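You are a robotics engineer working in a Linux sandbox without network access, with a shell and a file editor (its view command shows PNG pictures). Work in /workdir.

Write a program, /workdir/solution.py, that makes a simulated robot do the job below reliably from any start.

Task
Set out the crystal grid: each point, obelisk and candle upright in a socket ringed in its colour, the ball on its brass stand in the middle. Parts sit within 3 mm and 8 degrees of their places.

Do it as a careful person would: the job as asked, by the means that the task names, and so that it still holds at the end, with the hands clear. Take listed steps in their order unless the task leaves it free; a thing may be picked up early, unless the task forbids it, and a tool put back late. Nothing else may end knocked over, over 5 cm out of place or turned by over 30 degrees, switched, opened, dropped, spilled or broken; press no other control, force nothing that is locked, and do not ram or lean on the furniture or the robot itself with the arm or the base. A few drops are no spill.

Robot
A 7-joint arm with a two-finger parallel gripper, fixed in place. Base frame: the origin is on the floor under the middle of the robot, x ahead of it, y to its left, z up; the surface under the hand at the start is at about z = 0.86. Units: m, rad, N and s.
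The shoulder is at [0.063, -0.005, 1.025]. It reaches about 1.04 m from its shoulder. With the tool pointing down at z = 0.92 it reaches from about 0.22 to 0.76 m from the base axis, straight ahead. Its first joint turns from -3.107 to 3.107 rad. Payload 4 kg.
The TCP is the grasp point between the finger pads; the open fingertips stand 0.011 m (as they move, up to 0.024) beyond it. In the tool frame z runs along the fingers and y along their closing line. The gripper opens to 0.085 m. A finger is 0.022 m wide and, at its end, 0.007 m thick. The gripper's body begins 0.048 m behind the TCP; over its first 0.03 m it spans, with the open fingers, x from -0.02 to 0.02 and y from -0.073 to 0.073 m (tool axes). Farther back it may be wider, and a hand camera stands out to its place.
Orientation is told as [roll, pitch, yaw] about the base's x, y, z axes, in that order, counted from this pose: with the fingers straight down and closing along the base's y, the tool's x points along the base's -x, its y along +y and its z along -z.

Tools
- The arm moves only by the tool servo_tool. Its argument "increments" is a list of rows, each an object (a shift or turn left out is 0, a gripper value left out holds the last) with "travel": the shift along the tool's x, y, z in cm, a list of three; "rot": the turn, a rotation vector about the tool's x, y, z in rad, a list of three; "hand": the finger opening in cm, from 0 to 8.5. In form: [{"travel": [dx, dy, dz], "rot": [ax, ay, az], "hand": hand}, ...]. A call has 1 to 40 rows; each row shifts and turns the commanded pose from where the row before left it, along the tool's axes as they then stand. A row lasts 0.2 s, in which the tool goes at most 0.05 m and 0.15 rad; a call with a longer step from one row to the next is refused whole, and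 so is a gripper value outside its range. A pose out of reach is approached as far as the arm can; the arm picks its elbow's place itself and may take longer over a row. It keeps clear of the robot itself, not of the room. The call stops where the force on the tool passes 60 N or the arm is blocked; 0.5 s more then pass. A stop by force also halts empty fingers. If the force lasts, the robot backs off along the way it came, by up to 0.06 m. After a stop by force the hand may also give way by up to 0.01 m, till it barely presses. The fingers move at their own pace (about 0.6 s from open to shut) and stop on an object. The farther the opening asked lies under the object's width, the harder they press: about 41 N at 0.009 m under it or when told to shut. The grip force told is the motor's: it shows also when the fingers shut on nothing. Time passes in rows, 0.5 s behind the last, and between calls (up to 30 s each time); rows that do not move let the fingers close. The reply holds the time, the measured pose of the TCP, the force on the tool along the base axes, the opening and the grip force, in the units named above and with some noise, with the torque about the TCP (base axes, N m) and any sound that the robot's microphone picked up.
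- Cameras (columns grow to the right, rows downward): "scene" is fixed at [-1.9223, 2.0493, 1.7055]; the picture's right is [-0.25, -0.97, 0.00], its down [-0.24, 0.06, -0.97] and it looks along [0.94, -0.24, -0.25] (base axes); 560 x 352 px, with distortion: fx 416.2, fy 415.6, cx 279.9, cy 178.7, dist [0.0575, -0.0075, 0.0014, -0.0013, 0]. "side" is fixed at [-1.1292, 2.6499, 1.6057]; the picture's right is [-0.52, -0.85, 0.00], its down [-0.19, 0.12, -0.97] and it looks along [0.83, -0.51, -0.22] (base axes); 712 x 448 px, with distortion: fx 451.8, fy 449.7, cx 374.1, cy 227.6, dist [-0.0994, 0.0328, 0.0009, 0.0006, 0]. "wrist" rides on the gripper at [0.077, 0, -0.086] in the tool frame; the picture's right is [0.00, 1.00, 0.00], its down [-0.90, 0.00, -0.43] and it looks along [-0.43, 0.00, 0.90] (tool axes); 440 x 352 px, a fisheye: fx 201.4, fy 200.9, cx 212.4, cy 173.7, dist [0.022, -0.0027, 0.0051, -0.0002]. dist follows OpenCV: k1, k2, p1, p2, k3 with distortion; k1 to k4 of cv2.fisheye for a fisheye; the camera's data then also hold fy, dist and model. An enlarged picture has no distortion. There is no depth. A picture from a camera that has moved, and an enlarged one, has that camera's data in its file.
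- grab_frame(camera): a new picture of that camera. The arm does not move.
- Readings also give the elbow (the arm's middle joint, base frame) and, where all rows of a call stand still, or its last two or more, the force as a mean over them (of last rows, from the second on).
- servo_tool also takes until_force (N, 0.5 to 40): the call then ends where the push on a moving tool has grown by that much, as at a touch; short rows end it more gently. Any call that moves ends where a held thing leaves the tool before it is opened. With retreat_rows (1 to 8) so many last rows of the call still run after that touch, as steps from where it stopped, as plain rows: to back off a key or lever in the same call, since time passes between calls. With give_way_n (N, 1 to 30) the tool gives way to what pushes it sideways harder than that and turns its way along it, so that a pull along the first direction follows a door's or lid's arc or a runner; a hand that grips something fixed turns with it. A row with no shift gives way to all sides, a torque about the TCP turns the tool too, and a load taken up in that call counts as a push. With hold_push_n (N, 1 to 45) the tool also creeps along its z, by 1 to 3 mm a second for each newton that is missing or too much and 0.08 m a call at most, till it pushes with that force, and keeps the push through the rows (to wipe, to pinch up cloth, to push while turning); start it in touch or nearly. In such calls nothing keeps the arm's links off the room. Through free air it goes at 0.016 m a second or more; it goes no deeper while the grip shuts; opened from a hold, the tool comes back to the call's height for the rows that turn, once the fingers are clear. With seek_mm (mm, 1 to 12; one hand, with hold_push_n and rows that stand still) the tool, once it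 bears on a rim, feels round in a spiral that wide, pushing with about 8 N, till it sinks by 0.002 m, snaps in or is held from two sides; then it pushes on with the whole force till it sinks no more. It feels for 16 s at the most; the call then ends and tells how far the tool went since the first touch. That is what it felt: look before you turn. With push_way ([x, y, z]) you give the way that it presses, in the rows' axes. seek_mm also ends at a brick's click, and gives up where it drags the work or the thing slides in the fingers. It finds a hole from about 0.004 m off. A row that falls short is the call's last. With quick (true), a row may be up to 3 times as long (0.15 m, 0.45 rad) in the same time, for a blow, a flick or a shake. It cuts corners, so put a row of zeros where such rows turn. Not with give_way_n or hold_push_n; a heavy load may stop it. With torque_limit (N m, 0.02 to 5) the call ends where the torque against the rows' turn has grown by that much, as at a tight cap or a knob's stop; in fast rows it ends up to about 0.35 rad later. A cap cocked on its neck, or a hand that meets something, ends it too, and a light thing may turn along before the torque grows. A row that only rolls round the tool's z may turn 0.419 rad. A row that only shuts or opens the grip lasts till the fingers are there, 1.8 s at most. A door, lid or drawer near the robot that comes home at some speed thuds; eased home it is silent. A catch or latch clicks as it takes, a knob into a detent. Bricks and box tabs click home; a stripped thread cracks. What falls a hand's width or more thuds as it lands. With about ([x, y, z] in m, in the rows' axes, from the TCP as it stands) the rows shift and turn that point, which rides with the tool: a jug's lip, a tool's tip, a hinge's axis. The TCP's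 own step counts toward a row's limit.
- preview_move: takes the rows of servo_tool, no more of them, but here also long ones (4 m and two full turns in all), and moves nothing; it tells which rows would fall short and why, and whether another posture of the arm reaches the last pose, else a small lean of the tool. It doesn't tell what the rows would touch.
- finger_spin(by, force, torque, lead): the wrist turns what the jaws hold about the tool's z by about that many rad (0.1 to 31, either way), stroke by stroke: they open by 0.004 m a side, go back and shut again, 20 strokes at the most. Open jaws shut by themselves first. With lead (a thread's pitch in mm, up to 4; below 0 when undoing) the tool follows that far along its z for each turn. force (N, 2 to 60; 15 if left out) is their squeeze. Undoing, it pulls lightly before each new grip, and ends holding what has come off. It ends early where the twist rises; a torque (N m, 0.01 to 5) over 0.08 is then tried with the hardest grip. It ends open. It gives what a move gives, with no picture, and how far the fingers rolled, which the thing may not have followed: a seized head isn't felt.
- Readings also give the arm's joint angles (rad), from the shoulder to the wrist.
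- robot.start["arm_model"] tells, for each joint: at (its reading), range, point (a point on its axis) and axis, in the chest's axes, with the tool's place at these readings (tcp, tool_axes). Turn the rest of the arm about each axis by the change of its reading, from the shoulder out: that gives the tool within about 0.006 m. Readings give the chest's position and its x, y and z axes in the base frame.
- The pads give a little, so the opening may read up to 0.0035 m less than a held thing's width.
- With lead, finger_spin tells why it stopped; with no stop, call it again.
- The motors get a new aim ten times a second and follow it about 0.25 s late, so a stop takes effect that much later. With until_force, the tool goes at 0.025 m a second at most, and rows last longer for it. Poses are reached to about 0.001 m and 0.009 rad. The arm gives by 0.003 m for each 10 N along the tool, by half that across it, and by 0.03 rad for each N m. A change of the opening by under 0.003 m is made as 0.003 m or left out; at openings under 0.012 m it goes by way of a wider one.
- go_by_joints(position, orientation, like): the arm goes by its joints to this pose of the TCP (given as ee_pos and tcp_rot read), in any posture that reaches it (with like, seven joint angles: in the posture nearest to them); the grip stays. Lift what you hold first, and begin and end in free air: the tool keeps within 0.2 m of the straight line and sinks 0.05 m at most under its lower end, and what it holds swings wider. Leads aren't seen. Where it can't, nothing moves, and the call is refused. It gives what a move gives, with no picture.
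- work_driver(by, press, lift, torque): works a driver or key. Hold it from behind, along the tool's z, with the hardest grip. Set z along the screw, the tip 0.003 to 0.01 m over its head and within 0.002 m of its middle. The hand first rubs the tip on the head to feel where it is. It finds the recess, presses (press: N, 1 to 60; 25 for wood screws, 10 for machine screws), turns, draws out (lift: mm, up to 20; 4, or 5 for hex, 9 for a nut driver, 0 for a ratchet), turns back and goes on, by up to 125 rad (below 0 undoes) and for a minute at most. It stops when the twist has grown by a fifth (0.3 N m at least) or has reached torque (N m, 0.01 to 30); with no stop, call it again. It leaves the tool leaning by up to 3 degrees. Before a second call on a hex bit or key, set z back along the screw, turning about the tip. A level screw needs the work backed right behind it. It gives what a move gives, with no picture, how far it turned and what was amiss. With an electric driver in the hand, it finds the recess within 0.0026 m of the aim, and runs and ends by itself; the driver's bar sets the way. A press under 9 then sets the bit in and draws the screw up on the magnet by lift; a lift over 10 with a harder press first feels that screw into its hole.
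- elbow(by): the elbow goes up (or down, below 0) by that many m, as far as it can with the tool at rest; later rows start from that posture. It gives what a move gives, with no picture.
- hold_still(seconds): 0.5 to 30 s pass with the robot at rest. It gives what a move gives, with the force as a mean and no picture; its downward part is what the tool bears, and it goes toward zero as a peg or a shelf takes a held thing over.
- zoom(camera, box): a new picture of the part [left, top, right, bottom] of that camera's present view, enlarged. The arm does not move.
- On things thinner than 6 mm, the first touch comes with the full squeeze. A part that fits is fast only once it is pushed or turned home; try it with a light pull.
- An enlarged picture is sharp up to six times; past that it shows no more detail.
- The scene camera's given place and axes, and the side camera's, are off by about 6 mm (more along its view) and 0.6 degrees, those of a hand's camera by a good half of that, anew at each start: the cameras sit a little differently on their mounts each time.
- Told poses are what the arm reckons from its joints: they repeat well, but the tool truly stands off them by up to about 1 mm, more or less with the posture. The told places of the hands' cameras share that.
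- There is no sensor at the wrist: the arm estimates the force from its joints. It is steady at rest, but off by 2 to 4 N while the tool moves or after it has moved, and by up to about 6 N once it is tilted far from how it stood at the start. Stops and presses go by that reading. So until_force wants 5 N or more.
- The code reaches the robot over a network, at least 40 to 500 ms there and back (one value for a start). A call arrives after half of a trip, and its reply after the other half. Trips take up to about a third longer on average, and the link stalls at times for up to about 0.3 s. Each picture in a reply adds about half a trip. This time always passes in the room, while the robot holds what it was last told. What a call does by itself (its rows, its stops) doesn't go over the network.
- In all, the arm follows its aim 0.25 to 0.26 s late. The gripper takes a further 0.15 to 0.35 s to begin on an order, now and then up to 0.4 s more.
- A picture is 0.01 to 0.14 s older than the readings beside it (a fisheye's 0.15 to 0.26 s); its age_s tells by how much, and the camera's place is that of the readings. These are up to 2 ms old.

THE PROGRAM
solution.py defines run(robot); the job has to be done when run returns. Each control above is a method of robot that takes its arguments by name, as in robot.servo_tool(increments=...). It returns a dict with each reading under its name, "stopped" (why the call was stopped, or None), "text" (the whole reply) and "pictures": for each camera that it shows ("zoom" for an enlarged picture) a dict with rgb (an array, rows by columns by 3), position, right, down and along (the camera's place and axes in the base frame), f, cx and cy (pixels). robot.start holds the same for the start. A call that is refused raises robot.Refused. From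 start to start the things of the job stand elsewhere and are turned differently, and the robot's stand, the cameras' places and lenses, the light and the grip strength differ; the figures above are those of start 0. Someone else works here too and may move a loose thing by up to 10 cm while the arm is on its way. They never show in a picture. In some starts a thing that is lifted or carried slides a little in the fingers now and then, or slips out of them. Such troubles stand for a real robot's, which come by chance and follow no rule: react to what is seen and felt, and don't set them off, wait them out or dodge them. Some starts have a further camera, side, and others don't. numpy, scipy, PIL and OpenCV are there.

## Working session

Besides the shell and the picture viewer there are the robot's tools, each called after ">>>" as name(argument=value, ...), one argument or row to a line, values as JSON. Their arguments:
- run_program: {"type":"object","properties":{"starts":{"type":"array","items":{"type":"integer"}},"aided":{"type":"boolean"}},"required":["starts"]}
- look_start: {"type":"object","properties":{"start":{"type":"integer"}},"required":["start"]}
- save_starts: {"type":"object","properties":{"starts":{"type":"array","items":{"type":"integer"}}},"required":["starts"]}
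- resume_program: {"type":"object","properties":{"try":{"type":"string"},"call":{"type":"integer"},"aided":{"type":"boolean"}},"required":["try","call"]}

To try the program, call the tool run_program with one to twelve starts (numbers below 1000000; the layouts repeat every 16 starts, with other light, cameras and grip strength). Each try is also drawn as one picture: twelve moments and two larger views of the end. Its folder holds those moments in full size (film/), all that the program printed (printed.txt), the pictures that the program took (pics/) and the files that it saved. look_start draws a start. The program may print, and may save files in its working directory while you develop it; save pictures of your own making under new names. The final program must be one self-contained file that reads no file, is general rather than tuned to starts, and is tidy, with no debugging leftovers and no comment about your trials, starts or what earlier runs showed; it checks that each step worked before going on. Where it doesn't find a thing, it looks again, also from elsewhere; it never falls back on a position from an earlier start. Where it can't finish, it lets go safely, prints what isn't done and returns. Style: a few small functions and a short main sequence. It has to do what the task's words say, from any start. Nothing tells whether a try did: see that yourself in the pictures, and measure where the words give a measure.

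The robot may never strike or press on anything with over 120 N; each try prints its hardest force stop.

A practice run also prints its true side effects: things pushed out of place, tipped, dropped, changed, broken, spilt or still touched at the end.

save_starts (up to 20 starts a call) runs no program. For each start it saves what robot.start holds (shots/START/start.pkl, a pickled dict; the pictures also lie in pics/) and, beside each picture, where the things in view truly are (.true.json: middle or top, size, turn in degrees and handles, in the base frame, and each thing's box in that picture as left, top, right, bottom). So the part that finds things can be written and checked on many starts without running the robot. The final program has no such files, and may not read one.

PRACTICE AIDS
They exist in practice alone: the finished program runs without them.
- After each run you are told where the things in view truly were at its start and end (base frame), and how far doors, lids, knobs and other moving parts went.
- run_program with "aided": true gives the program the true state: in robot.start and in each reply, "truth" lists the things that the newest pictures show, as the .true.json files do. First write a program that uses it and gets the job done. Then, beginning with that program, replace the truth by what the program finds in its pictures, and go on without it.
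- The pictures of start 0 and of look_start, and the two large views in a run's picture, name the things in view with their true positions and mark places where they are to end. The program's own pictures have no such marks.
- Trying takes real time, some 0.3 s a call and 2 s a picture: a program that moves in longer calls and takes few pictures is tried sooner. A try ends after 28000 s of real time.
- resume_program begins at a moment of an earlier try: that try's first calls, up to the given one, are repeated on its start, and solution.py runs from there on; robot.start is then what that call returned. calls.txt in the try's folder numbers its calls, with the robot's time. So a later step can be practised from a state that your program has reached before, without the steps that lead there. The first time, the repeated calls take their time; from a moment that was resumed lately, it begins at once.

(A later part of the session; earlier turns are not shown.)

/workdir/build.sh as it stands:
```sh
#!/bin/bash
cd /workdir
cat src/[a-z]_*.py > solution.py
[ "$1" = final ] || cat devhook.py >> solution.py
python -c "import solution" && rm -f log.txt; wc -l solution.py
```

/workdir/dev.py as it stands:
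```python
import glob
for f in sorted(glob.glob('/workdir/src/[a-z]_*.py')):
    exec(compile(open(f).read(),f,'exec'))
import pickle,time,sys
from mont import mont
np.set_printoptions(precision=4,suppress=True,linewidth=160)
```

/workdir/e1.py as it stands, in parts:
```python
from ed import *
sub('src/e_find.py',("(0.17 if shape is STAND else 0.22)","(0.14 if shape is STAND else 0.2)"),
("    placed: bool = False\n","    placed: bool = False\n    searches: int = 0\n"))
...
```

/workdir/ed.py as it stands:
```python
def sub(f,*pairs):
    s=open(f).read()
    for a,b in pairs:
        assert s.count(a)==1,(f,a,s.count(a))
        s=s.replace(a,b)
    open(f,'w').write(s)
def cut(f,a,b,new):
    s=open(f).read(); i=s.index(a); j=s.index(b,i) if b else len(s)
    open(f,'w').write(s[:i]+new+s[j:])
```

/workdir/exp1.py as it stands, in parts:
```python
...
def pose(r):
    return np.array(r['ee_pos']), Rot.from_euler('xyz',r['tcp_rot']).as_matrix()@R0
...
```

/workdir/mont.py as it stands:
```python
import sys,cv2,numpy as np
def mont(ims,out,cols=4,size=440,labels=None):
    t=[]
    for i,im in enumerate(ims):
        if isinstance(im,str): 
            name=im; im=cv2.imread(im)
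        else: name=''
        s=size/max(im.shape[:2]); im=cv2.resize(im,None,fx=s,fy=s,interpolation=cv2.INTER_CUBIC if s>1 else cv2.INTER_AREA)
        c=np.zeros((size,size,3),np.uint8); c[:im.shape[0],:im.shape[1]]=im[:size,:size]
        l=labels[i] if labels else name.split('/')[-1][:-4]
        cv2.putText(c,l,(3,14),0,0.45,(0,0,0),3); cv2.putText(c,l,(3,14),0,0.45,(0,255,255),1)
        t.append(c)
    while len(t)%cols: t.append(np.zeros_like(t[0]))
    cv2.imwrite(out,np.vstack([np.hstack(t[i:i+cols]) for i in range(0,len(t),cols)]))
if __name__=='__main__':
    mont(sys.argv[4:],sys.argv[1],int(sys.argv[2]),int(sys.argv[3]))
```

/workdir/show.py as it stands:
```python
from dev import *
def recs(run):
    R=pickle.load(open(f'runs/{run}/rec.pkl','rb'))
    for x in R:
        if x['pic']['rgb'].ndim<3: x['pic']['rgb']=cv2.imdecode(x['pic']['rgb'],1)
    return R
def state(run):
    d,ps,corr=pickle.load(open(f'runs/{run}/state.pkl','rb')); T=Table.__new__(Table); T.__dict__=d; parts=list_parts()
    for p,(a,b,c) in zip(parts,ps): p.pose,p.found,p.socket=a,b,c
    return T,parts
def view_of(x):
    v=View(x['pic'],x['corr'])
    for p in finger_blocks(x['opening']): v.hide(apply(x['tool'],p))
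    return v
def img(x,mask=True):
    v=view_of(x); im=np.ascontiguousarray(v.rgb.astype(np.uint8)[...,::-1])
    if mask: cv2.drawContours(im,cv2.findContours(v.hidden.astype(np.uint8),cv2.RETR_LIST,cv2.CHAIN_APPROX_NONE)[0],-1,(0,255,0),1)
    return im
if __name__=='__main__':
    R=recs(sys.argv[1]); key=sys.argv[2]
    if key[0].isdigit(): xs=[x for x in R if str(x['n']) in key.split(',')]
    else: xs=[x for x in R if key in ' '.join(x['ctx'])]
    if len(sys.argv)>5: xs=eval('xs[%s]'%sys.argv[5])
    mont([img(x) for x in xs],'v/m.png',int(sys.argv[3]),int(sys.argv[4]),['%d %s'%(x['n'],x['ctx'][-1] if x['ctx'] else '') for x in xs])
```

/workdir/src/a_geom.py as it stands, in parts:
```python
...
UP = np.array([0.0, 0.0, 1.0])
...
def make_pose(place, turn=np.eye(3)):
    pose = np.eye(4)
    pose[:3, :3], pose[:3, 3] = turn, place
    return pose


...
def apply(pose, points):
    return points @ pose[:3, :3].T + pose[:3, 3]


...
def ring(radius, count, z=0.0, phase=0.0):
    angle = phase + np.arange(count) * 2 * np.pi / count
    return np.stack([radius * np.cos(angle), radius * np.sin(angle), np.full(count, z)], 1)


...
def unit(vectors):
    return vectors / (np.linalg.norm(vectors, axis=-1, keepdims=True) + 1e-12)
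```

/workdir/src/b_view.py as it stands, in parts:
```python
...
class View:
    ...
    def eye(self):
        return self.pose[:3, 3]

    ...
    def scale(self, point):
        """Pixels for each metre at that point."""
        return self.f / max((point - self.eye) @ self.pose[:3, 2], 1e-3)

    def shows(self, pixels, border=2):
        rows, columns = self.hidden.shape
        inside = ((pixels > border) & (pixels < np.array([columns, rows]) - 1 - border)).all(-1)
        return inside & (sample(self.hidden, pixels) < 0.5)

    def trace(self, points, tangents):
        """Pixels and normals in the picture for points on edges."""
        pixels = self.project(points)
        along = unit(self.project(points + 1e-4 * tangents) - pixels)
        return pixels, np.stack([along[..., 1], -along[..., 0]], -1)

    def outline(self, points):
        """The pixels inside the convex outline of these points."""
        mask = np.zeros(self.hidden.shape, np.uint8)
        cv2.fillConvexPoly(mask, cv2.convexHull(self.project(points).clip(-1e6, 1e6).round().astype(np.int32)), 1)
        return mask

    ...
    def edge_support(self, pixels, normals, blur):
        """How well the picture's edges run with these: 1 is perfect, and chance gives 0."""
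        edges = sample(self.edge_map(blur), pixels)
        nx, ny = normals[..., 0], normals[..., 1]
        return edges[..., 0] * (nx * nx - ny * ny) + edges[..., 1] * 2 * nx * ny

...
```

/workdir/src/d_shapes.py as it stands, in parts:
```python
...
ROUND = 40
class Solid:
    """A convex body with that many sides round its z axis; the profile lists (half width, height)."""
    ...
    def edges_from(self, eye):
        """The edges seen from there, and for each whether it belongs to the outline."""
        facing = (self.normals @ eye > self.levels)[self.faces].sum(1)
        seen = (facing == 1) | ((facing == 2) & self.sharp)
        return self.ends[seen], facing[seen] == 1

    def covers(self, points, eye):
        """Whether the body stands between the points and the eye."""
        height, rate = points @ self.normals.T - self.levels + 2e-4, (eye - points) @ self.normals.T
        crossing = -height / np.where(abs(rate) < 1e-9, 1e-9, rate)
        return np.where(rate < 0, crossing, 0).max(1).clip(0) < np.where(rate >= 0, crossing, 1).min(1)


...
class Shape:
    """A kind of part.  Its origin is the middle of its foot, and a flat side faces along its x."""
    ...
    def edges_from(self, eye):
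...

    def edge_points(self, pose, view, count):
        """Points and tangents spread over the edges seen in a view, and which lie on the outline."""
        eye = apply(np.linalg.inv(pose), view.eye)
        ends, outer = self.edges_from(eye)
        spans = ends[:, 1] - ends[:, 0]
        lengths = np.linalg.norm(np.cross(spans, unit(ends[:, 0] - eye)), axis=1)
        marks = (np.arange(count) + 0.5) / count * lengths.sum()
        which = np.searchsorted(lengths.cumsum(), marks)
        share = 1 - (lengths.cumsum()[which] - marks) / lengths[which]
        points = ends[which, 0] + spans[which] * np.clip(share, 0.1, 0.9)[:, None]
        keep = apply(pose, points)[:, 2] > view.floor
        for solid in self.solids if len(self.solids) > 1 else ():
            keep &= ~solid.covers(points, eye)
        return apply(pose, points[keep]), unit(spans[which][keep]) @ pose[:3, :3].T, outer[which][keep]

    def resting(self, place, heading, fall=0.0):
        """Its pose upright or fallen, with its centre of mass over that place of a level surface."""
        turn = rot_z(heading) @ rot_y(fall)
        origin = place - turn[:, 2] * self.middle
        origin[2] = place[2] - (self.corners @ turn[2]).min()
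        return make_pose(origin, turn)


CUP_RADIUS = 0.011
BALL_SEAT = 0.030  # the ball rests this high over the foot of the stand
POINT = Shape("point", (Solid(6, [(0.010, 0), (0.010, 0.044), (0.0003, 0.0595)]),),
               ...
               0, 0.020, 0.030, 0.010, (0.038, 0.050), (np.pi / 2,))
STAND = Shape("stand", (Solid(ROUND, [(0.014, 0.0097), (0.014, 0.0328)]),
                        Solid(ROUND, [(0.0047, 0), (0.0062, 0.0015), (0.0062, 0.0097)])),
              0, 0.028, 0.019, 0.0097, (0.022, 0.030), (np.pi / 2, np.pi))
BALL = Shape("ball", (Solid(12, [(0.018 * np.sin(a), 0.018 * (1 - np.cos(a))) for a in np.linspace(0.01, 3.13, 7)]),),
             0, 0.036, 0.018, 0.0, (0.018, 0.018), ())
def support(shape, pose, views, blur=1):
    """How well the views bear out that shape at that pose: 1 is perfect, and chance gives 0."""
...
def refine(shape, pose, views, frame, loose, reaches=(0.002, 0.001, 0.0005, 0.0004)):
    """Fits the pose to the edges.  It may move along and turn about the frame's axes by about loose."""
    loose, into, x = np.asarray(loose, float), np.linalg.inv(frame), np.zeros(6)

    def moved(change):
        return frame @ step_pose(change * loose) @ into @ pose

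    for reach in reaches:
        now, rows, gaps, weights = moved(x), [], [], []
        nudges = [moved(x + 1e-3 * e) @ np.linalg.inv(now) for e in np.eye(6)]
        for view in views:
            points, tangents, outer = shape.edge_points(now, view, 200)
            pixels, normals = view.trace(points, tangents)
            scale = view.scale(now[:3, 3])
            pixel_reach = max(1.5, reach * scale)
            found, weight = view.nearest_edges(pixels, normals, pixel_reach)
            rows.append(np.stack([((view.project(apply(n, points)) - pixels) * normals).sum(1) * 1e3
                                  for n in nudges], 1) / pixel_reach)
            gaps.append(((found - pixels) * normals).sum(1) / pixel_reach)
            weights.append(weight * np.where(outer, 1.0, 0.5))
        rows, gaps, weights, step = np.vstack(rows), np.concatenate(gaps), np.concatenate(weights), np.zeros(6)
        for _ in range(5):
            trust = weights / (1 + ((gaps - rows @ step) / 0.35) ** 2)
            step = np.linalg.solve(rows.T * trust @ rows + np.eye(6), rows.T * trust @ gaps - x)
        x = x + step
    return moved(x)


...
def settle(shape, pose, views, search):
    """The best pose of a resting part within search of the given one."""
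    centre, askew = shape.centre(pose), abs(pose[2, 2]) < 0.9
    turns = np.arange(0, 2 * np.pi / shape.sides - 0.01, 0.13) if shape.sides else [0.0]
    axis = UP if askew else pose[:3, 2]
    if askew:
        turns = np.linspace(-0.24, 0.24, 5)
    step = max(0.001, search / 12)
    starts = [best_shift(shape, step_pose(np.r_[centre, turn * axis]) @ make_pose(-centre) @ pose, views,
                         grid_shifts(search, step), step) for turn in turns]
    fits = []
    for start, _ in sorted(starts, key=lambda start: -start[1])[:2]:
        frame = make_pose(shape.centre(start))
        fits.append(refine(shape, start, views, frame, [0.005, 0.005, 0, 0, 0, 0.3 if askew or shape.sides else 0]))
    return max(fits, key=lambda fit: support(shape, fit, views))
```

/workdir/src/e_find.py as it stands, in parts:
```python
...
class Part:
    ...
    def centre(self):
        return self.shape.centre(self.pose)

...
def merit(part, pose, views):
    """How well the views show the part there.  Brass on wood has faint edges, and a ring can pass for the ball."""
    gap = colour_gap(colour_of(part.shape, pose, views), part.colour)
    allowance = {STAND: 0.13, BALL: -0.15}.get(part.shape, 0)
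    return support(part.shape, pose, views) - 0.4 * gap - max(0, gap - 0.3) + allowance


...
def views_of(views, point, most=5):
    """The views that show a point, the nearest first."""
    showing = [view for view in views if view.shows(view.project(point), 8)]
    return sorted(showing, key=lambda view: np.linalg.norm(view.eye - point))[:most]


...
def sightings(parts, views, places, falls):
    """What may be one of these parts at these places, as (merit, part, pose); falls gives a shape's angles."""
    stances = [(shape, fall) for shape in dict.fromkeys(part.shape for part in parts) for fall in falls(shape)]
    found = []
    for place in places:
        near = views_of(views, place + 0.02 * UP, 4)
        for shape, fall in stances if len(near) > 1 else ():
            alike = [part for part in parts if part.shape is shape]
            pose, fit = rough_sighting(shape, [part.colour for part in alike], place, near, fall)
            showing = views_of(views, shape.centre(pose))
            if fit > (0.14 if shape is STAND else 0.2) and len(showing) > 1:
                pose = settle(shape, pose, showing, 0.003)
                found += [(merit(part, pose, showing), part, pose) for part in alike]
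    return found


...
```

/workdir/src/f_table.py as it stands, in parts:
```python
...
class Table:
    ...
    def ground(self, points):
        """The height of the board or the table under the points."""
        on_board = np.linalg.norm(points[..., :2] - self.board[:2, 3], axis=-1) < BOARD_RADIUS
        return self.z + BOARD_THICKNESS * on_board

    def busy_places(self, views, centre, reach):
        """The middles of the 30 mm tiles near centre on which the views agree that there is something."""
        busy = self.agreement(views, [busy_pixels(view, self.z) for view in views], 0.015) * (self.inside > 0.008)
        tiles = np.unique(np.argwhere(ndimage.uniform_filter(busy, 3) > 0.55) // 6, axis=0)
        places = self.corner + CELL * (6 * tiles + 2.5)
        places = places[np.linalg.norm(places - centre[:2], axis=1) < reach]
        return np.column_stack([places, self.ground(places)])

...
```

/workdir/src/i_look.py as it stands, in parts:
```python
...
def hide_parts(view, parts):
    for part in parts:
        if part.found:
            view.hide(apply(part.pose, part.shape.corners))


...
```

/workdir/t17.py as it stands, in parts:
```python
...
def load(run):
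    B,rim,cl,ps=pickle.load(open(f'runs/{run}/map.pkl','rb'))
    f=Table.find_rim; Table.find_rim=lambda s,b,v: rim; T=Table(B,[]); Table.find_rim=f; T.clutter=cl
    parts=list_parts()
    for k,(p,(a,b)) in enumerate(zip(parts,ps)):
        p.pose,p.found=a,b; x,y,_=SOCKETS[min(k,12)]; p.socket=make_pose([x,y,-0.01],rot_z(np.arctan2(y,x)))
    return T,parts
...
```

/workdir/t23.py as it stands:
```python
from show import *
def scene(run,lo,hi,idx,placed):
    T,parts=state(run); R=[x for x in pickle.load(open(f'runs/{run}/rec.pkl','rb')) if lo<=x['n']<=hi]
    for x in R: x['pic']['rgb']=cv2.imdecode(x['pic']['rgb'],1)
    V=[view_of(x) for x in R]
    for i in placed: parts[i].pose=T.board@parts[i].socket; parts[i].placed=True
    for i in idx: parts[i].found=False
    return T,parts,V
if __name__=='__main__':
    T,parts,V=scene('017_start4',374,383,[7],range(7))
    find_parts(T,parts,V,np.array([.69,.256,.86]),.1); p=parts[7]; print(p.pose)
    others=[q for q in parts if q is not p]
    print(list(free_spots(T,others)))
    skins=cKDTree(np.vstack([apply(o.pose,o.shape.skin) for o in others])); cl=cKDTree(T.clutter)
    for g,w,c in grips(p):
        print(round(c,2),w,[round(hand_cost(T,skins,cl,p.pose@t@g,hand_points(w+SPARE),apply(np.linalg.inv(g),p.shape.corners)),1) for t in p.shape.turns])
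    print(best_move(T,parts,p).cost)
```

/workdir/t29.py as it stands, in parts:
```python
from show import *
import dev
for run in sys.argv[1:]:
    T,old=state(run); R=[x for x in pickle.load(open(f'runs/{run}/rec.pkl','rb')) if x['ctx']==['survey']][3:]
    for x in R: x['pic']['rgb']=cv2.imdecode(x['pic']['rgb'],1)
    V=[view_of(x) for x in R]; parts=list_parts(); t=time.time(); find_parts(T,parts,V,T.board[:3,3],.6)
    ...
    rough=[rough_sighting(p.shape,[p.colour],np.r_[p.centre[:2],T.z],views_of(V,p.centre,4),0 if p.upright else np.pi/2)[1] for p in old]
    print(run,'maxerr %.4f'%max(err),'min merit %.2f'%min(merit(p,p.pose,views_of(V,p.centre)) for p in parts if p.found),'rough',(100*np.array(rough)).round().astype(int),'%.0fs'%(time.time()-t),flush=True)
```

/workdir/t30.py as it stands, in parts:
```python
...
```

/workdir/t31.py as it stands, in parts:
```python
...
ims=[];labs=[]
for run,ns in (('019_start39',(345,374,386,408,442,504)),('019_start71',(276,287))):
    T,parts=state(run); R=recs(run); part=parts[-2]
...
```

View /workdir/v/m.png

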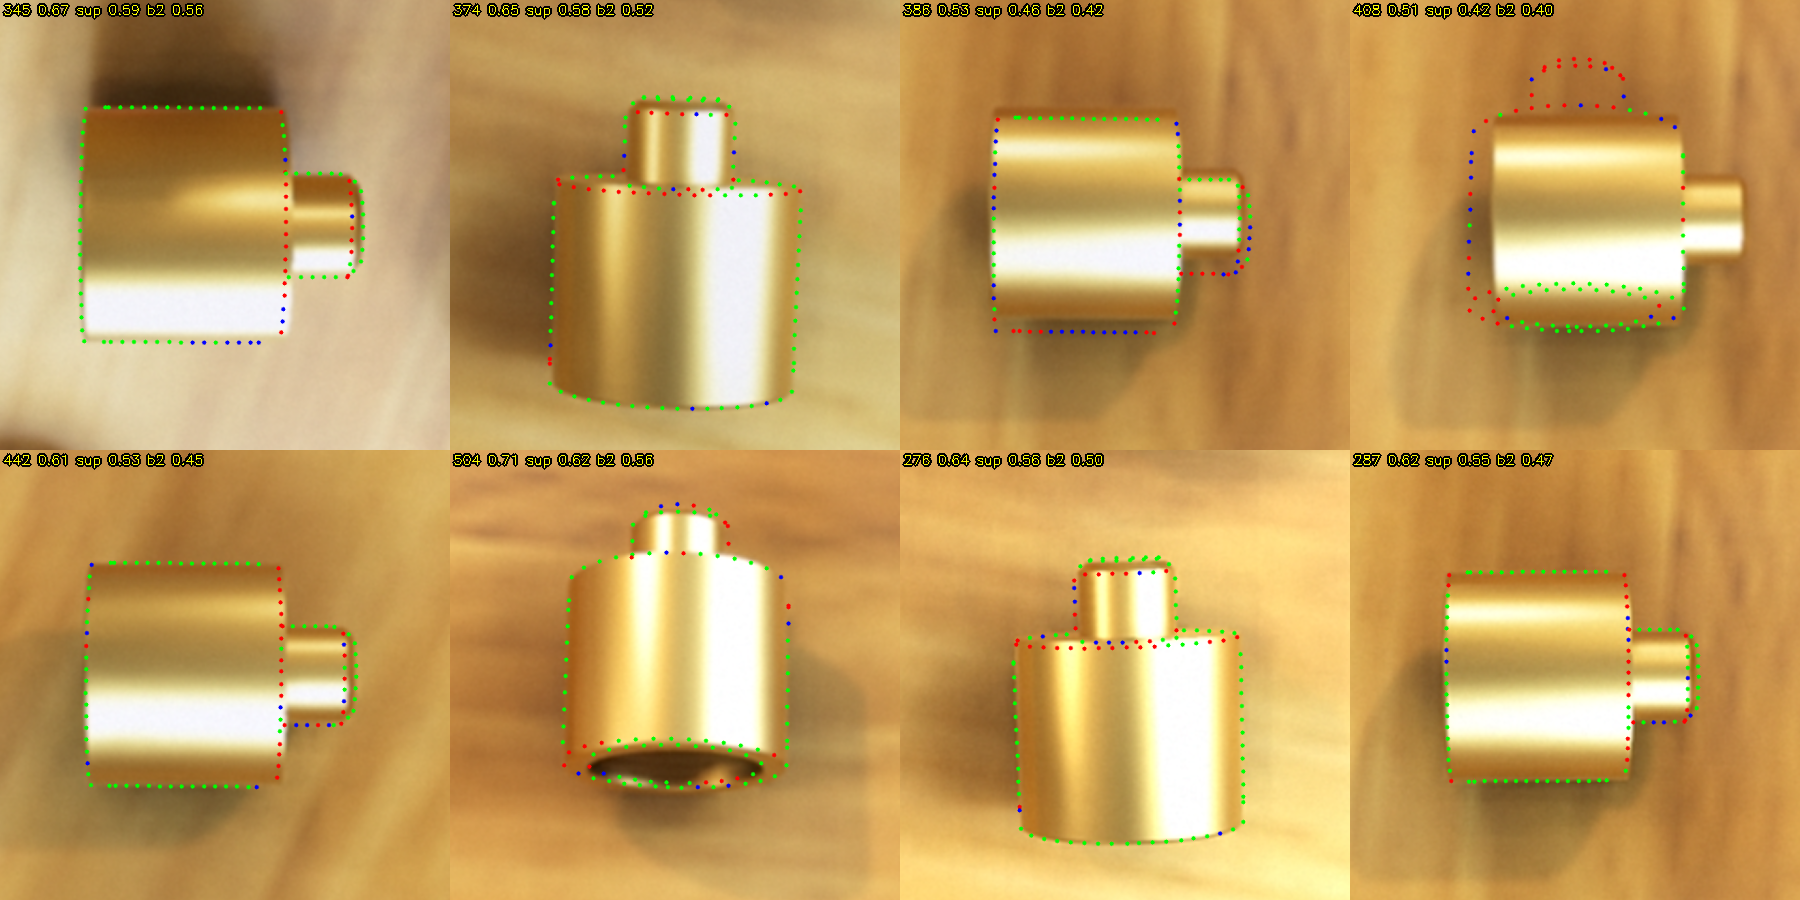

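```bash
cd /workdir && cat > t32.py <<'E'
from show import *
import dev
def mk(r,z0,top,pr,ch):
    return replace(STAND,solids=(Solid(ROUND,[(r,z0),(r,top)]),Solid(ROUND,[(pr-ch,0),(pr,ch),(pr,z0)])))
cases=[]
for run,ns in (('019_start39',(345,374,429,442,464,486,504)),('019_start71',(276,287,308,321,333)),('019_start23',(316,)),('019_start55',(274,))):
    T,parts=state(run); R=recs(run); part=parts[-2]
    for x in R:
        if x['n'] in ns:
            v=view_of(x); v.floor=T.z-.002
            c=v.eye+v.pose[:3,:3]@np.r_[(np.array(v.rgb.shape[1::-1])/2-v.centre)/v.f,1]*1
            d=c-v.eye; c=v.eye+d*(T.z+.014-v.eye[2])/d[2]; c[2]=T.z
            p=max((settle(STAND,STAND.resting(c,h,np.pi/2),[v],.008) for h in (3.14,3.6)),key=lambda p:merit(part,p,[v]))
            cases.append((v,p))
def score(x):
    S=mk(*x); return np.mean([support(S,refine(S,p,[v],make_pose(S.centre(p)),[.002,.002,0.001,0,0,.1],(.001,.0005,.0004)),[v]) for v,p in cases])
x=np.array([.014,.0097,.0328,.0062,.0015]); best=score(x); print(best)
for it in range(4):
    for i in range(5):
        for d in (-.0004,-.0002,-.0001,.0001,.0002,.0004):
            y=x.copy(); y[i]+=d; s=score(y)
            if s>best: best,x=s,y
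    print(x*1000,best,flush=True)
E
python t32.py; python - <<'E'
import json,glob
for f in sorted(glob.glob('/workdir/shots/*/pics/*wrist*.true.json'))[:20]:
    for t in json.load(open(f)) if isinstance(json.load(open(f)),list) else json.load(open(f)).get('things',[]):
        if 'stand' in t['name']: print(f[15:18],t)
E
```

```text
0.6393122099302442
[13.8  9.1 33.1  6.   1. ] 0.7769005194296892
[13.8  9.  33.1  5.9  0.7] 0.784293544243879
[13.8  9.  33.1  5.9  0.7] 0.784293544243879
[13.8  9.  33.1  5.9  0.7] 0.784293544243879
0/p {'name': 'ball stand', 'centre': [0.633, 0.065, 0.876], 'size': [0.028, 0.028, 0.033], 'yaw': -59.0, 'tilt': 0, 'foot_top_z': [0.86, 0.893], 'box': [168, 230, 181, 244]}
0/p {'name': 'stand block', 'centre': [0.541, 0.126, 0.867], 'size': [0.044, 0.044, 0.014], 'yaw': -48.0, 'tilt': 0, 'foot_top_z': [0.86, 0.874], 'box': [183, 195, 207, 217]}
1/p {'name': 'ball stand', 'centre': [0.789, -0.018, 0.876], 'size': [0.028, 0.028, 0.033], 'yaw': 58.0, 'tilt': 0, 'foot_top_z': [0.86, 0.893], 'box': [221, 256, 232, 270]}
1/p {'name': 'stand block', 'centre': [0.608, -0.141, 0.867], 'size': [0.044, 0.044, 0.014], 'yaw': -89.0, 'tilt': 0, 'foot_top_z': [0.86, 0.874], 'box': [157, 191, 181, 212]}
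10/ {'name': 'ball stand', 'centre': [0.633, -0.093, 0.876], 'size': [0.028, 0.028, 0.033], 'yaw': -23.0, 'tilt': 0, 'foot_top_z': [0.86, 0.893], 'box': [186, 229, 200, 244]}
11/ {'name': 'ball stand', 'centre': [0.504, -0.12, 0.876], 'size': [0.028, 0.028, 0.033], 'yaw': -103.0, 'tilt': 0, 'foot_top_z': [0.86, 0.893], 'box': [46, 179, 61, 194]}
12/ {'name': 'ball stand', 'centre': [0.264, -0.6, 0.876], 'size': [0.028, 0.028, 0.033], 'yaw': 175.0, 'tilt': 0, 'foot_top_z': [0.86, 0.893], 'box': [95, 166, 110, 181]}
13/ {'name': 'ball stand', 'centre': [0.474, -0.202, 0.876], 'size': [0.028, 0.028, 0.033], 'yaw': -12.0, 'tilt': 0, 'foot_top_z': [0.86, 0.893], 'box': [200, 151, 216, 171]}
13/ {'name': 'stand block', 'centre': [0.612, -0.197, 0.867], 'size': [0.044, 0.044, 0.014], 'yaw': -93.0, 'tilt': 0, 'foot_top_z': [0.86, 0.874], 'box': [200, 208, 221, 227]}
14/ {'name': 'ball stand', 'centre': [0.552, -0.07, 0.876], 'size': [0.028, 0.028, 0.033], 'yaw': -6.0, 'tilt': 0, 'foot_top_z': [0.86, 0.893], 'box': [159, 196, 174, 212]}
14/ {'name': 'stand block', 'centre': [0.612, 0.064, 0.867], 'size': [0.044, 0.044, 0.014], 'yaw': -82.0, 'tilt': 0, 'foot_top_z': [0.86, 0.874], 'box': [215, 212, 234, 231]}
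15/ {'name': 'ball stand', 'centre': [0.569, -0.266, 0.876], 'size': [0.028, 0.028, 0.033], 'yaw': 72.0, 'tilt': 0, 'foot_top_z': [0.86, 0.893], 'box': [56, 205, 69, 219]}
2/p {'name': 'ball stand', 'centre': [0.622, -0.032, 0.876], 'size': [0.028, 0.028, 0.033], 'yaw': -54.0, 'tilt': 0, 'foot_top_z': [0.86, 0.893]}
4/p {'name': 'ball stand', 'centre': [0.56, -0.118, 0.876], 'size': [0.028, 0.028, 0.033], 'yaw': 170.0, 'tilt': 0, 'foot_top_z': [0.86, 0.893], 'box': [48, 222, 63, 238]}
5/p {'name': 'ball stand', 'centre': [0.584, 0.014, 0.876], 'size': [0.028, 0.028, 0.033], 'yaw': -160.0, 'tilt': 0, 'foot_top_z': [0.86, 0.893], 'box': [150, 224, 164, 240]}
5/p {'name': 'stand block', 'centre': [0.66, 0.02, 0.867], 'size': [0.044, 0.044, 0.014], 'yaw': -89.0, 'tilt': 0, 'foot_top_z': [0.86, 0.874], 'box': [155, 242, 174, 258]}
6/p {'name': 'ball stand', 'centre': [0.65, -0.148, 0.876], 'size': [0.028, 0.028, 0.033], 'yaw': 44.0, 'tilt': 0, 'foot_top_z': [0.86, 0.893], 'box': [225, 236, 234, 249]}
7/p {'name': 'ball stand', 'centre': [0.556, -0.072, 0.874], 'size': [0.028, 0.028, 0.033], 'yaw': -82.0, 'tilt': 89, 'foot_top_z': [0.854, 0.893], 'box': [110, 206, 122, 219]}
8/p {'name': 'ball stand', 'centre': [0.591, -0.203, 0.876], 'size': [0.028, 0.028, 0.033], 'yaw': -51.0, 'tilt': 0, 'foot_top_z': [0.86, 0.893], 'box': [171, 192, 186, 210]}
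8/p {'name': 'stand block', 'centre': [0.625, -0.143, 0.867], 'size': [0.044, 0.044, 0.014], 'yaw': -89.0, 'tilt': 0, 'foot_top_z': [0.86, 0.874], 'box': [199, 200, 219, 220]}
9/p {'name': 'ball stand', 'centre': [0.454, -0.163, 0.876], 'size': [0.028, 0.028, 0.033], 'yaw': 137.0, 'tilt': 0, 'foot_top_z': [0.86, 0.893], 'box': [152, 128, 174, 149]}
9/p {'name': 'stand block', 'centre': [0.624, -0.123, 0.867], 'size': [0.044, 0.044, 0.014], 'yaw': -93.0, 'tilt': 0, 'foot_top_z': [0.86, 0.874], 'box': [181, 207, 205, 229]}
```

```bash
cd /workdir && python - <<'E'
from ed import *
sub('src/d_shapes.py',
("""STAND = Shape("stand", (Solid(ROUND, [(0.014, 0.0097), (0.014, 0.0328)]),
                        Solid(ROUND, [(0.0047, 0), (0.0062, 0.0015), (0.0062, 0.0097)])),
              0, 0.028, 0.019, 0.0097,""","""STAND = Shape("stand", (Solid(ROUND, [(0.0139, 0.009), (0.0139, 0.033)]),
                        Solid(ROUND, [(0.0051, 0), (0.0059, 0.0008), (0.0059, 0.009)])),
              0, 0.028, 0.019, 0.009,"""),
("BALL_SEAT = 0.030 ","BALL_SEAT = 0.0293 "))
E
python t30.py 019_start23 019_start39 019_start55 019_start71 016_start16 016_start17
cat > t33.py <<'E'
from t23 import *
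def sheen(pose,views):
    tot=cnt=0
    for view in views:
        eye=apply(np.linalg.inv(pose),view.eye)
        pts=np.vstack([ring(STAND.radius,ROUND,z) for z in (.014,.021,.028)])
        w=(unit(pts*[1,1,0])*unit(eye-pts)).sum(1).clip(0)
        px,nm=view.trace(apply(pose,pts),pose[:3,2]); w=w*view.shows(px)
        tot+=view.edge_support(px,nm,1)@w; cnt+=w.sum()
    return tot/max(cnt,10)
for run,lo,hi,c in (('019_start39',20,71,(.556,-.072)),('019_start39',334,343,(.556,-.072)),('019_start39',347,356,(.556,-.072)),('019_start39',418,427,(.529,.319)),('019_start39',431,440,(.529,.319)),('019_start71',20,71,(.556,-.072)),('019_start71',297,306,(.529,.319)),('019_start23',20,71,(.556,-.072)),('019_start55',20,71,(.556,-.072))):
    T,parts,V=scene(run,lo,hi,[12],[]); c=np.r_[c,T.z]; v=views_of(V,c+.014*UP); part=parts[12]
    ps=[settle(STAND,STAND.resting(c,h,np.pi/2),v,.008) for h in np.arange(12)*np.pi/6]
    print(run,lo,len(v),np.array([100*merit(part,p,v) for p in ps]).round().astype(int),np.array([100*sheen(p,v) for p in ps]).round().astype(int),'scale',v[0].scale(c).round())
E
python t33.py
```

```text
019_start23 316 [60 53 32 37 36 38 89 89 26 40 36 27] up 0.37 sup 0.27 [183. 134.  49.]
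019_start23 327 [34 32 30 34 33 35 34 34 35 34 34 29] up 0.92 sup 0.85 [164. 131.  65.]
019_start39 345 [66 46 35 43 36 28 88 88 25 35 38 26] up 0.25 sup 0.16 [138.  92.  38.]
019_start39 358 [28 27 34 38 37 32 32 36 34 35 30 22] up 0.50 sup 0.48 [155. 123.  73.]
019_start39 374 [49 26 23 41 40 30 78 44 15 53 36 17] up 0.32 sup 0.24 [140.  99.  47.]
019_start39 386 [65 28 25 42 28 27 78 31 23 39 39 30] up 0.33 sup 0.26 [160. 121.  62.]
019_start39 397 [66 26 25 44 32 26 77 32 27 48 33 33] up 0.32 sup 0.26 [180. 144.  75.]
019_start39 408 [64 30 28 41 30 26 77 33 26 46 33 33] up 0.37 sup 0.31 [176. 140.  73.]
019_start39 429 [70 70 34 29 35 39 97 97 29 26 30 26] up 0.46 sup 0.34 [157. 115.  49.]
019_start39 442 [30 63 18 34 34 24 42 79 19 35 46 22] up 0.24 sup 0.16 [165. 129.  64.]
019_start39 464 [25 64 20 31 32 21 80 80 20 36 44 24] up 0.30 sup 0.22 [167. 129.  65.]
019_start39 486 [37 53 29 28 27 31 82 82 30 28 36 25] up 0.38 sup 0.33 [140.  85.  26.]
019_start39 504 [65 33 33 44 34 39 82 30 35 43 37 28] up 0.31 sup 0.22 [202. 153.  73.]
019_start39 516 [35 35 35 35 36 32 34 37 38 40 37 34] up 0.92 sup 0.84 [139. 105.  51.]
019_start55 274 [62 59 29 48 38 36 91 91 32 48 37 28] up 0.42 sup 0.34 [151. 106.  36.]
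019_start55 285 [34 32 32 33 35 34 35 35 37 35 34 35] up 0.90 sup 0.83 [122.  96.  45.]
019_start71 276 [50 33 27 43 47 33 80 38 22 52 36 22] up 0.35 sup 0.24 [177. 125.  58.]
019_start71 287 [65 29 29 45 29 26 82 37 21 48 39 32] up 0.36 sup 0.28 [178. 139.  67.]
019_start71 308 [73 73 34 37 42 33 94 94 29 29 31 26] up 0.34 sup 0.22 [178. 131.  57.]
019_start71 321 [31 54 26 31 28 22 50 82 29 32 39 27] up 0.34 sup 0.31 [158.  96.  28.]
019_start71 333 [66 28 33 40 36 29 84 31 32 54 32 31] up 0.39 sup 0.28 [193. 145.  66.]
019_start71 344 [36 37 34 35 40 37 38 39 38 36 38 37] up 0.94 sup 0.84 [162. 124.  57.]
016_start16 276 [33 34 33 33 31 33 33 35 32 27 31 33] up 0.91 sup 0.88 [175. 150.  84.]
016_start17 276 [36 39 35 34 36 41 39 37 35 37 35 37] up 0.93 sup 0.88 [179. 148.  77.]
019_start39 20 5 [29 22 30 31 27 27 41 30 31 32 32 22] [ 67  61 -25 -26 -42  41  67  60 -31 -42 -43  23] scale 1227.0Traceback (most recent call last):
  File "/workdir/t33.py", line 13, in <module>
    ps=[settle(STAND,STAND.resting(c,h,np.pi/2),v,.008) for h in np.arange(12)*np.pi/6]
        ~~~~~~^^^^^^^^^^^^^^^^^^^^^^^^^^^^^^^^^^^^^^^^^
  File "/workdir/src/d_shapes.py", line 198, in settle
    fits.append(refine(shape, start, views, frame, [0.005, 0.005, 0, 0, 0, 0.3 if askew or shape.sides else 0]))
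                ~~~~~~^^^^^^^^^^^^^^^^^^^^^^^^^^^^^^^^^^^^^^^^^^^^^^^^^^^^^^^^^^^^^^^^^^^^^^^^^^^^^^^^^^^^^^^^^
  File "/workdir/src/d_shapes.py", line 164, in refine
    rows, gaps, weights, step = np.vstack(rows), np.concatenate(gaps), np.concatenate(weights), np.zeros(6)
                                ~~~~~~~~~^^^^^^
    return _nx.concatenate(arrs, 0, dtype=dtype, casting=casting)
           ~~~~~~~~~~~~~~~^^^^^^^^^^^^^^^^^^^^^^^^^^^^^^^^^^^^^^^
ValueError: need at least one array to concatenate
```

```bash
cd /workdir && sed -i "s/334,343/322,343/; s/    ps=\[settle/    if not v: continue\n    ps=[settle/" t33.py && python t33.py
```

```text
019_start39 20 5 [29 22 30 31 27 27 41 30 31 32 32 22] [ 67  61 -25 -26 -42  41  67  60 -31 -42 -43  23] scale 1227.0
019_start39 347 5 [34 22 32 36 33 22 39 29 22 36 33 19] [ 59  37 -27 -32 -38  37  68  63 -34 -44 -43  21] scale 1230.0
019_start39 418 5 [33 33 31 35 36 27 42 42 27 36 36 24] [ 64  65   1 -43 -44 -28  65  65   4 -43 -43  -3] scale 1201.0
019_start39 431 5 [34 34 31 35 36 26 41 41 26 39 39 27] [ 65  65  -1 -45 -45 -26  65  72   6 -45 -45 -30] scale 1214.0
019_start71 20 5 [32 32 29 31 28 29 44 34 22 35 25 22] [ 66  66 -24 -41 -28  44  66  62 -26 -41 -38  24] scale 1210.0
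019_start71 297 5 [39 39 31 35 35 27 46 46 26 35 35 26] [ 63  63   2 -42 -42 -32  64  70   0 -41 -41  -3] scale 1038.0
019_start23 20 5 [30 30 29 28 23 27 42 42 23 31 24 20] [ 59  59 -20 -37 -35  40  59  59 -21 -37 -34  26] scale 1212.0
019_start55 20 5 [36 36 27 34 34 20 50 39 24 35 34 23] [ 65  65 -24 -38 -37  40  65  62 -26 -38 -37  33] scale 1196.0
```

```bash
cd /workdir && python - <<'E'
from ed import *
sub('src/d_shapes.py',
('''    def edge_points(self, pose, view, count):
        """Points and tangents spread over the edges seen in a view, and which lie on the outline."""
        eye = apply(np.linalg.inv(pose), view.eye)
        ends, outer = self.edges_from(eye)
''','''    def edge_points(self, pose, view, count, sheen=True):
        """Points and tangents spread over the edges seen in a view, and which lie on the outline."""
        eye = apply(np.linalg.inv(pose), view.eye)
        ends, outer = self.edges_from(eye)
        if sheen and self.name == "stand" and abs(pose[2, 2]) < 0.9:
            streaks = self.solids[0].streaks_from(eye)
            ends, outer = np.vstack([ends, streaks]), np.r_[outer, np.zeros(len(streaks), bool)]
'''),
('''    def covers(self''','''    def streaks_from(self, eye):
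        """Lines along the near side of a round body, as highlights on polished metal run."""
        streaks = self.ends[~self.sharp][::2]
        return streaks[unit(streaks[:, 0, :2]) @ unit(eye[:2]) > 0.6]

    def covers(self'''),
('''        turns = np.linspace(-0.24, 0.24, 5)
''','''        turns = np.add.outer([0, np.pi], np.linspace(-0.24, 0.24, 5)).ravel()
'''),
("key=lambda start: -start[1])[:2]:","key=lambda start: -start[1])[:4 if askew else 2]:"),
("The best pose of a resting part within search of the given one.","The best pose of a resting part within search of the given one; a fallen one may lie end for end."))
sub('src/e_find.py',("pose = settle(shape, pose, showing, 0.003)","pose = settle(shape, pose, showing, 0.006 if fall else 0.003)"))
E
python t33.py | cut -c1-70; python t30.py 019_start39 019_start71 | cut -c1-70; python t29.py 019_start23 019_start39 019_start55 019_start71 014_start7
```

```text
019_start39 20 5 [48 47 22 14 13 27 48 47 22 14 13 27] [ 67  66  17 -2
019_start39 347 5 [49 42 21 16 15 29 49 42 21 16 15 29] [ 68  60   6 -
019_start39 418 5 [49 50 29 23 15 22 49 50 29 23 15 22] [ 64  71  47  
019_start39 431 5 [51 53 30 21 15 22 51 53 30 21 15 22] [ 65  72  46  
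019_start71 20 5 [52 52 23 15 15 27 52 52 23 15 15 27] [ 66  66  19 -2
019_start71 297 5 [53 55 30 21 13 23 53 55 30 21 13 23] [ 63  70  38  
019_start23 20 5 [47 46 21 15 12 26 47 46 21 15 12 26] [ 59  59  14 -2
019_start55 20 5 [56 56 20 16 14 30 56 56 20 16 14 30] [ 65  65  13 -3
019_start39 345 [71 64 23 24 24 28 71 64 23 24 24 28] up 0.25 sup 0.16
019_start39 358 [21 22 23 25 23 21 21 22 23 25 23 21] up 0.50 sup 0.48
019_start39 374 [72 53 17 24 15 28 72 53 17 24 15 28] up 0.32 sup 0.24
019_start39 386 [81 35 16 19 23 36 81 35 16 19 23 36] up 0.33 sup 0.26
019_start39 397 [80 36 17 25 19 33 80 36 17 25 19 33] up 0.32 sup 0.26
019_start39 408 [81 39 20 26 23 38 81 39 20 26 23 38] up 0.37 sup 0.31
019_start39 429 [84 84 37 28 29 31 84 84 37 28 29 31] up 0.46 sup 0.34
019_start39 442 [50 76 22 16 24 22 50 76 22 16 24 22] up 0.24 sup 0.16
019_start39 464 [49 77 27 11 26 21 49 77 27 11 26 21] up 0.30 sup 0.22
019_start39 486 [51 76 29 19 20 26 51 76 29 19 20 26] up 0.38 sup 0.33
019_start39 504 [77 39 14 21 17 48 77 39 14 21 17 48] up 0.31 sup 0.22
019_start39 516 [26 28 30 29 26 26 26 28 30 29 26 26] up 0.92 sup 0.84
019_start71 276 [73 57 21 25 23 24 73 57 21 25 23 24] up 0.35 sup 0.24
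019_start71 287 [84 39 15 25 25 36 84 39 15 25 25 36] up 0.36 sup 0.28
019_start71 308 [82 82 36 22 21 27 82 82 36 22 21 27] up 0.34 sup 0.22
019_start71 321 [51 76 34 17 18 14 51 76 34 17 18 14] up 0.34 sup 0.31
019_start71 333 [81 36 15 16 20 37 81 36 15 16 20 37] up 0.39 sup 0.28
019_start71 344 [28 29 27 29 30 28 28 29 27 29 30 28] up 0.94 sup 0.84
019_start23 maxerr 0.0002 min merit 0.47 rough [46 40 33 42 48 37 48 45 49 62 61 60 28 76] 39sTraceback (most recent call last):
  File "/workdir/t29.py", line 7, in <module>
    err=[min(np.linalg.norm(p.centre-o.centre) for o in old if o.name==p.name) if p.found else 9 for p in parts]
         ~~~^^^^^^^^^^^^^^^^^^^^^^^^^^^^^^^^^^^^^^^^^^^^^^^^^^^^^^^^^^^^^^^^^^
  File "/workdir/t29.py", line 7, in <genexpr>
    err=[min(np.linalg.norm(p.centre-o.centre) for o in old if o.name==p.name) if p.found else 9 for p in parts]
                                     ^^^^^^^^
  File "/workdir/src/e_find.py", line 24, in centre
    return self.shape.centre(self.pose)
           ~~~~~~~~~~~~~~~~~^^^^^^^^^^^
  File "/workdir/src/d_shapes.py", line 86, in centre
    return apply(pose, self.middle * UP)
  File "/workdir/src/a_geom.py", line 59, in apply
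    return points @ pose[:3, :3].T + pose[:3, 3]
                    ~~~~^^^^^^^^
TypeError: 'NoneType' object is not subscriptable
```

```bash
cd /workdir && python - <<'E'
from ed import *
sub('src/d_shapes.py',("shape.edge_points(now, view, 200)","shape.edge_points(now, view, 200, sheen=False)"))
sub('t29.py',("err=[min(np.linalg.norm(p.centre-o.centre) for o in old if o.name==p.name)","old=[o if o.pose is not None else p for o,p in zip(old,parts)]\n    err=[min(np.linalg.norm(p.centre-o.centre) for o in old if o.name==p.name)"),("'rough',","'stand',parts[12].centre,parts[12].pose[:3,2],'rough',"))
E
python t33.py | cut -c1-70; python t30.py 019_start39  | cut -c1-70; python t29.py 019_start39 019_start55 019_start71 014_start7; grep -h "^< close_look" runs/01[4-9]*/log.txt | awk '{for(i=1;i<=NF;i++) if($i=="merit") print $(i+1),$4,$NF}' | sort -n | head -40 | tr '\n' ';'; echo; grep -h "TROUBLE close_look" runs/01[4-9]*/log.txt | awk '{print $NF}' | sort -n | tr '\n' ' '
```

```text
019_start39 20 5 [48 46 21 15 13 28 48 46 21 15 13 28] [ 67  66  13 -2
019_start39 347 5 [49 49 22 16 14 28 49 49 22 16 14 28] [ 68  68   9 -
019_start39 418 5 [50 50 29 22 15 22 50 50 29 22 15 22] [ 65  71  46  
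019_start39 431 5 [51 53 31 20 15 20 51 53 31 20 15 20] [ 65  72  44  
019_start71 20 5 [52 52 23 14 15 27 52 52 23 14 15 27] [ 66  66  19 -2
019_start71 297 5 [55 56 31 21 13 22 55 56 31 21 13 22] [ 64  70  38  
019_start23 20 5 [46 46 21 16 13 27 46 46 21 16 13 27] [ 59  59  14 -2
019_start55 20 5 [56 56 21 16 14 30 56 56 21 16 14 30] [ 65  65  17 -3
019_start39 345 [71 71 25 26 24 30 71 71 25 26 24 30] up 0.25 sup 0.16
019_start39 358 [21 22 23 26 24 21 21 22 23 26 24 21] up 0.50 sup 0.48
019_start39 374 [72 72 18 24 16 28 72 72 18 24 16 28] up 0.32 sup 0.24
019_start39 386 [81 39 17 17 23 38 81 39 17 17 23 38] up 0.33 sup 0.26
019_start39 397 [81 40 18 26 17 33 81 40 18 26 17 33] up 0.32 sup 0.26
019_start39 408 [81 44 20 26 26 39 81 44 20 26 26 39] up 0.37 sup 0.31
019_start39 429 [85 85 37 28 29 31 85 85 37 28 29 31] up 0.46 sup 0.34
019_start39 442 [53 76 21 16 24 22 53 76 21 16 24 22] up 0.24 sup 0.16
019_start39 464 [52 77 26 10 26 21 52 77 26 10 26 21] up 0.30 sup 0.22
019_start39 486 [51 76 30 17 20 26 51 76 30 17 20 26] up 0.38 sup 0.33
019_start39 504 [77 37 14 22 20 49 77 37 14 22 20 49] up 0.31 sup 0.22
019_start39 516 [26 27 30 30 27 27 26 27 30 30 27 27] up 0.92 sup 0.84
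019_start39 maxerr 0.0000 min merit 0.47 stand [ 0.5537 -0.0727  0.8753] [-0.9901 -0.1404  0.    ] rough [49 44 38 45 51 41 48 51 50 63 66 64 27 80] 45s
019_start55 maxerr 0.0005 min merit 0.56 stand [ 0.5532 -0.0732  0.8743] [-0.9903 -0.139   0.    ] rough [46 41 34 43 48 38 45 45 50 62 60 59 29 76] 36s
019_start71 maxerr 0.0051 min merit 0.52 stand [ 0.5527 -0.0738  0.8722] [-0.9911 -0.1328  0.    ] rough [49 43 35 45 51 39 49 47 49 59 61 64 28 78] 39s
014_start7 maxerr 0.0003 min merit 0.54 stand [ 0.5535 -0.0723  0.8747] [-0.9908 -0.1353  0.    ] rough [47 40 33 45 48 38 48 49 45 61 60 63 31 75] 40s
0.45 stand 90;0.47 ball 60;0.48 stand 90;0.49 stand 89;0.49 stand 90;0.49 stand 90;0.50 stand 90;0.51 stand 89;0.54 candle 0;0.54 obelisk 92;0.54 stand 89;0.54 stand 89;0.55 candle 179;0.56 obelisk 92;0.58 candle 180;0.58 candle 180;0.59 stand 90;0.60 candle 180;0.61 stand 90;0.62 citrine 90;0.62 stand 90;0.63 candle 0;0.64 candle 0;0.64 candle 90;0.64 rose 0;0.65 candle 90;0.65 citrine 0;0.65 citrine 1;0.66 candle 0;0.66 citrine 0;0.66 citrine 1;0.66 rose 0;0.67 candle 0;0.67 candle 90;0.67 candle 90;0.67 candle 90;0.68 ball 5;0.68 candle 0;0.68 candle 0;0.68 candle 0;
-0.34 -0.28 -0.28 -0.27 -0.05 0.01 0.03 0.27 0.30 0.33 0.35 0.37 0.40 0.42 
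```

```bash
cd /workdir && grep -ho "stan \[[^]]*\] [0-9.]*[ A-Z0-9]*" runs/01[4-8]*/log.txt | awk -F']' '{print $2}' | sort -n | tr '\n' ';'; echo; python t29.py 014_start4 014_start5 014_start8 015_start11 016_start12 016_start17 016_start19 | cut -c1-60; grep -h "is_seated.* stand" runs/01[4-9]*/log.txt | cut -c18-60 | sort | head -8
```

```text
 0.39; 0.40 TILT 90; 0.45 TILT 90; 0.55 TILT 21; 0.58 TILT 90; 0.58 TILT 90; 0.62 TILT 90; 0.67; 0.71; 0.71; 0.72; 0.72; 0.73; 0.75; 0.75; 0.76; 0.76; 0.78; 0.78; 0.79; 0.79; 0.80; 0.80; 0.80; 0.80; 0.80; 0.80;
014_start4 maxerr 0.0000 min merit 0.50 stand [ 0.5598 -0.11
014_start5 maxerr 0.0001 min merit 0.54 stand [0.5844 0.0153
014_start8 maxerr 0.0000 min merit 0.64 stand [ 0.5918 -0.20
015_start11 maxerr 0.0003 min merit 0.54 stand [ 0.5035 -0.1
016_start12 maxerr 0.0000 min merit 0.63 stand [ 0.2637 -0.6
016_start17 maxerr 0.0000 min merit 0.64 stand [ 0.7888 -0.0
016_start19 maxerr 0.0000 min merit 0.63 stand [ 0.6576 -0.2
stand True n1 0.79 [-0.38 -0.29  0.  ] 0.3
stand True n1 0.80 [-0.53  0.17  0.  ] 0.3
stand True n1 0.81 [-0.34  0.57  0.  ] 0.2
stand True n1 0.81 [0.43 0.15 0.  ] 0.3
stand True n1 0.82 [-0.3  -0.17  0.  ] 0.2
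stand True n1 0.82 [-0.35 -0.4   0.  ] 0.4
stand True n1 0.82 [-0.52  0.31  0.  ] 0.2
stand True n1 0.82 [-0.55 -0.17  0.  ] 0.4
```

```bash
cd /workdir && python - <<'E'
from ed import *
sub('src/e_find.py',
('''Brass on wood has faint edges, and a ring can pass for the ball."""''','''Lying brass mirrors the wood, and a ring can pass for the ball."""'''),
("allowance = {STAND: 0.13, BALL: -0.15}","allowance = {STAND: 0.17 * (abs(pose[2, 2]) < 0.9), BALL: -0.15}"))
E
cat > t34.py <<'E'
from show import *
for run in sys.argv[1:]:
    T,parts=state(run); R=[x for x in pickle.load(open(f'runs/{run}/rec.pkl','rb')) if x['ctx']==['survey']][3:]
    for x in R: x['pic']['rgb']=cv2.imdecode(x['pic']['rgb'],1)
    V=[view_of(x) for x in R]; st=parts[12]; c=st.centre if st.pose is not None else np.array([.554,-.073,.875]); st.found=False
    places=T.busy_places(V,T.board[:3,3],.6)
    for v in V: hide_parts(v,parts)
    for falls in (lambda s:[0.],lambda s:[np.pi/2],lambda s:[np.pi]):
        f=[(s,STAND.centre(p)) for s,_,p in sightings([st],V,places,falls) if abs(apply(p,STAND.corners)[:,2].min()-T.ground(STAND.centre(p)))<.005]
        near=max([s for s,p in f if np.linalg.norm(p-c)<.02],default=0); far=max([(s,tuple(p.round(3))) for s,p in f if np.linalg.norm(p-c)>.02],default=(0,0))
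        print(run,'true %.2f false %.2f'%(near,far[0]),np.array(far[1]),end=' | ')
    print()
E
(python t34.py 019_start23 019_start39 014_start4 014_start5 014_start8 014_start9 014_start10 > v/a.txt &  python t34.py 015_start11 015_start13 015_start14 015_start15 016_start12 016_start17 016_start19 > v/b.txt; wait); cat v/a.txt v/b.txt | sed 's/| 01[0-9]_start[0-9]*/|/g'
```

```text
019_start23 true 0.16 false 0.08 [ 0.538 -0.144  0.88 ] | true 0.55 false 0.22 [0.904 0.453 0.875] | true 0.00 false 0.09 [0.906 0.451 0.875] | 
019_start39 true 0.14 false 0.12 [ 0.537 -0.145  0.88 ] | true 0.51 false 0.28 [1.034 0.275 0.875] | true 0.00 false 0.15 [ 0.537 -0.144  0.875] | 
014_start4 true 0.67 false 0.18 [0.825 0.544 0.879] | true 0.38 false 0.31 [ 0.56  -0.096  0.874] | true 0.45 false 0.10 [ 0.558 -0.09   0.874] | 
014_start5 true 0.59 false 0.11 [ 0.602 -0.199  0.879] | true 0.35 false 0.30 [ 0.602 -0.197  0.874] | true 0.44 false 0.14 [ 0.605 -0.201  0.874] | 
014_start8 true 0.65 false 0.19 [ 0.546 -0.213  0.879] | true 0.37 false 0.31 [ 0.783 -0.393  0.874] | true 0.45 false 0.19 [ 0.547 -0.215  0.874] | 
014_start9 true 0.55 false 0.08 [ 0.54  -0.189  0.879] | true 0.39 false 0.22 [ 0.766 -0.382  0.874] | true 0.44 false 0.10 [ 0.541 -0.19   0.874] | 
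014_start10 true 0.62 false 0.17 [0.926 0.466 0.879] | true 0.35 false 0.33 [1.074 0.309 0.874] | true 0.42 false 0.15 [0.92  0.465 0.874] | 
015_start11 true 0.58 false 0.19 [0.929 0.514 0.879] | true 0.40 false 0.35 [0.936 0.519 0.874] | true 0.40 false 0.17 [0.932 0.521 0.874] | 
015_start13 true 0.60 false 0.18 [0.945 0.38  0.878] | true 0.35 false 0.35 [0.951 0.384 0.873] | true 0.40 false 0.14 [ 0.529 -0.265  0.873] | 
015_start14 true 0.62 false 0.18 [ 0.478 -0.157  0.88 ] | true 0.38 false 0.26 [0.594 0.104 0.875] | true 0.49 false 0.17 [ 0.543 -0.019  0.875] | 
015_start15 true 0.66 false 0.20 [0.951 0.395 0.88 ] | true 0.41 false 0.32 [1.089 0.226 0.874] | true 0.46 false 0.22 [0.957 0.399 0.875] | 
016_start12 true 0.68 false 0.12 [ 0.162 -0.522  0.88 ] | true 0.41 false 0.30 [ 0.858 -0.262  0.875] | true 0.42 false 0.22 [ 0.164 -0.52   0.875] | 
016_start17 true 0.68 false 0.18 [0.896 0.459 0.88 ] | true 0.38 false 0.33 [0.903 0.463 0.874] | true 0.46 false 0.20 [ 0.564 -0.364  0.875] | 
016_start19 true 0.66 false 0.17 [0.932 0.37  0.879] | true 0.39 false 0.32 [0.875 0.327 0.874] | true 0.41 false 0.16 [0.873 0.329 0.874] | 
```

```bash
cd /workdir && ./build.sh
```

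```text
1601 solution.py
```

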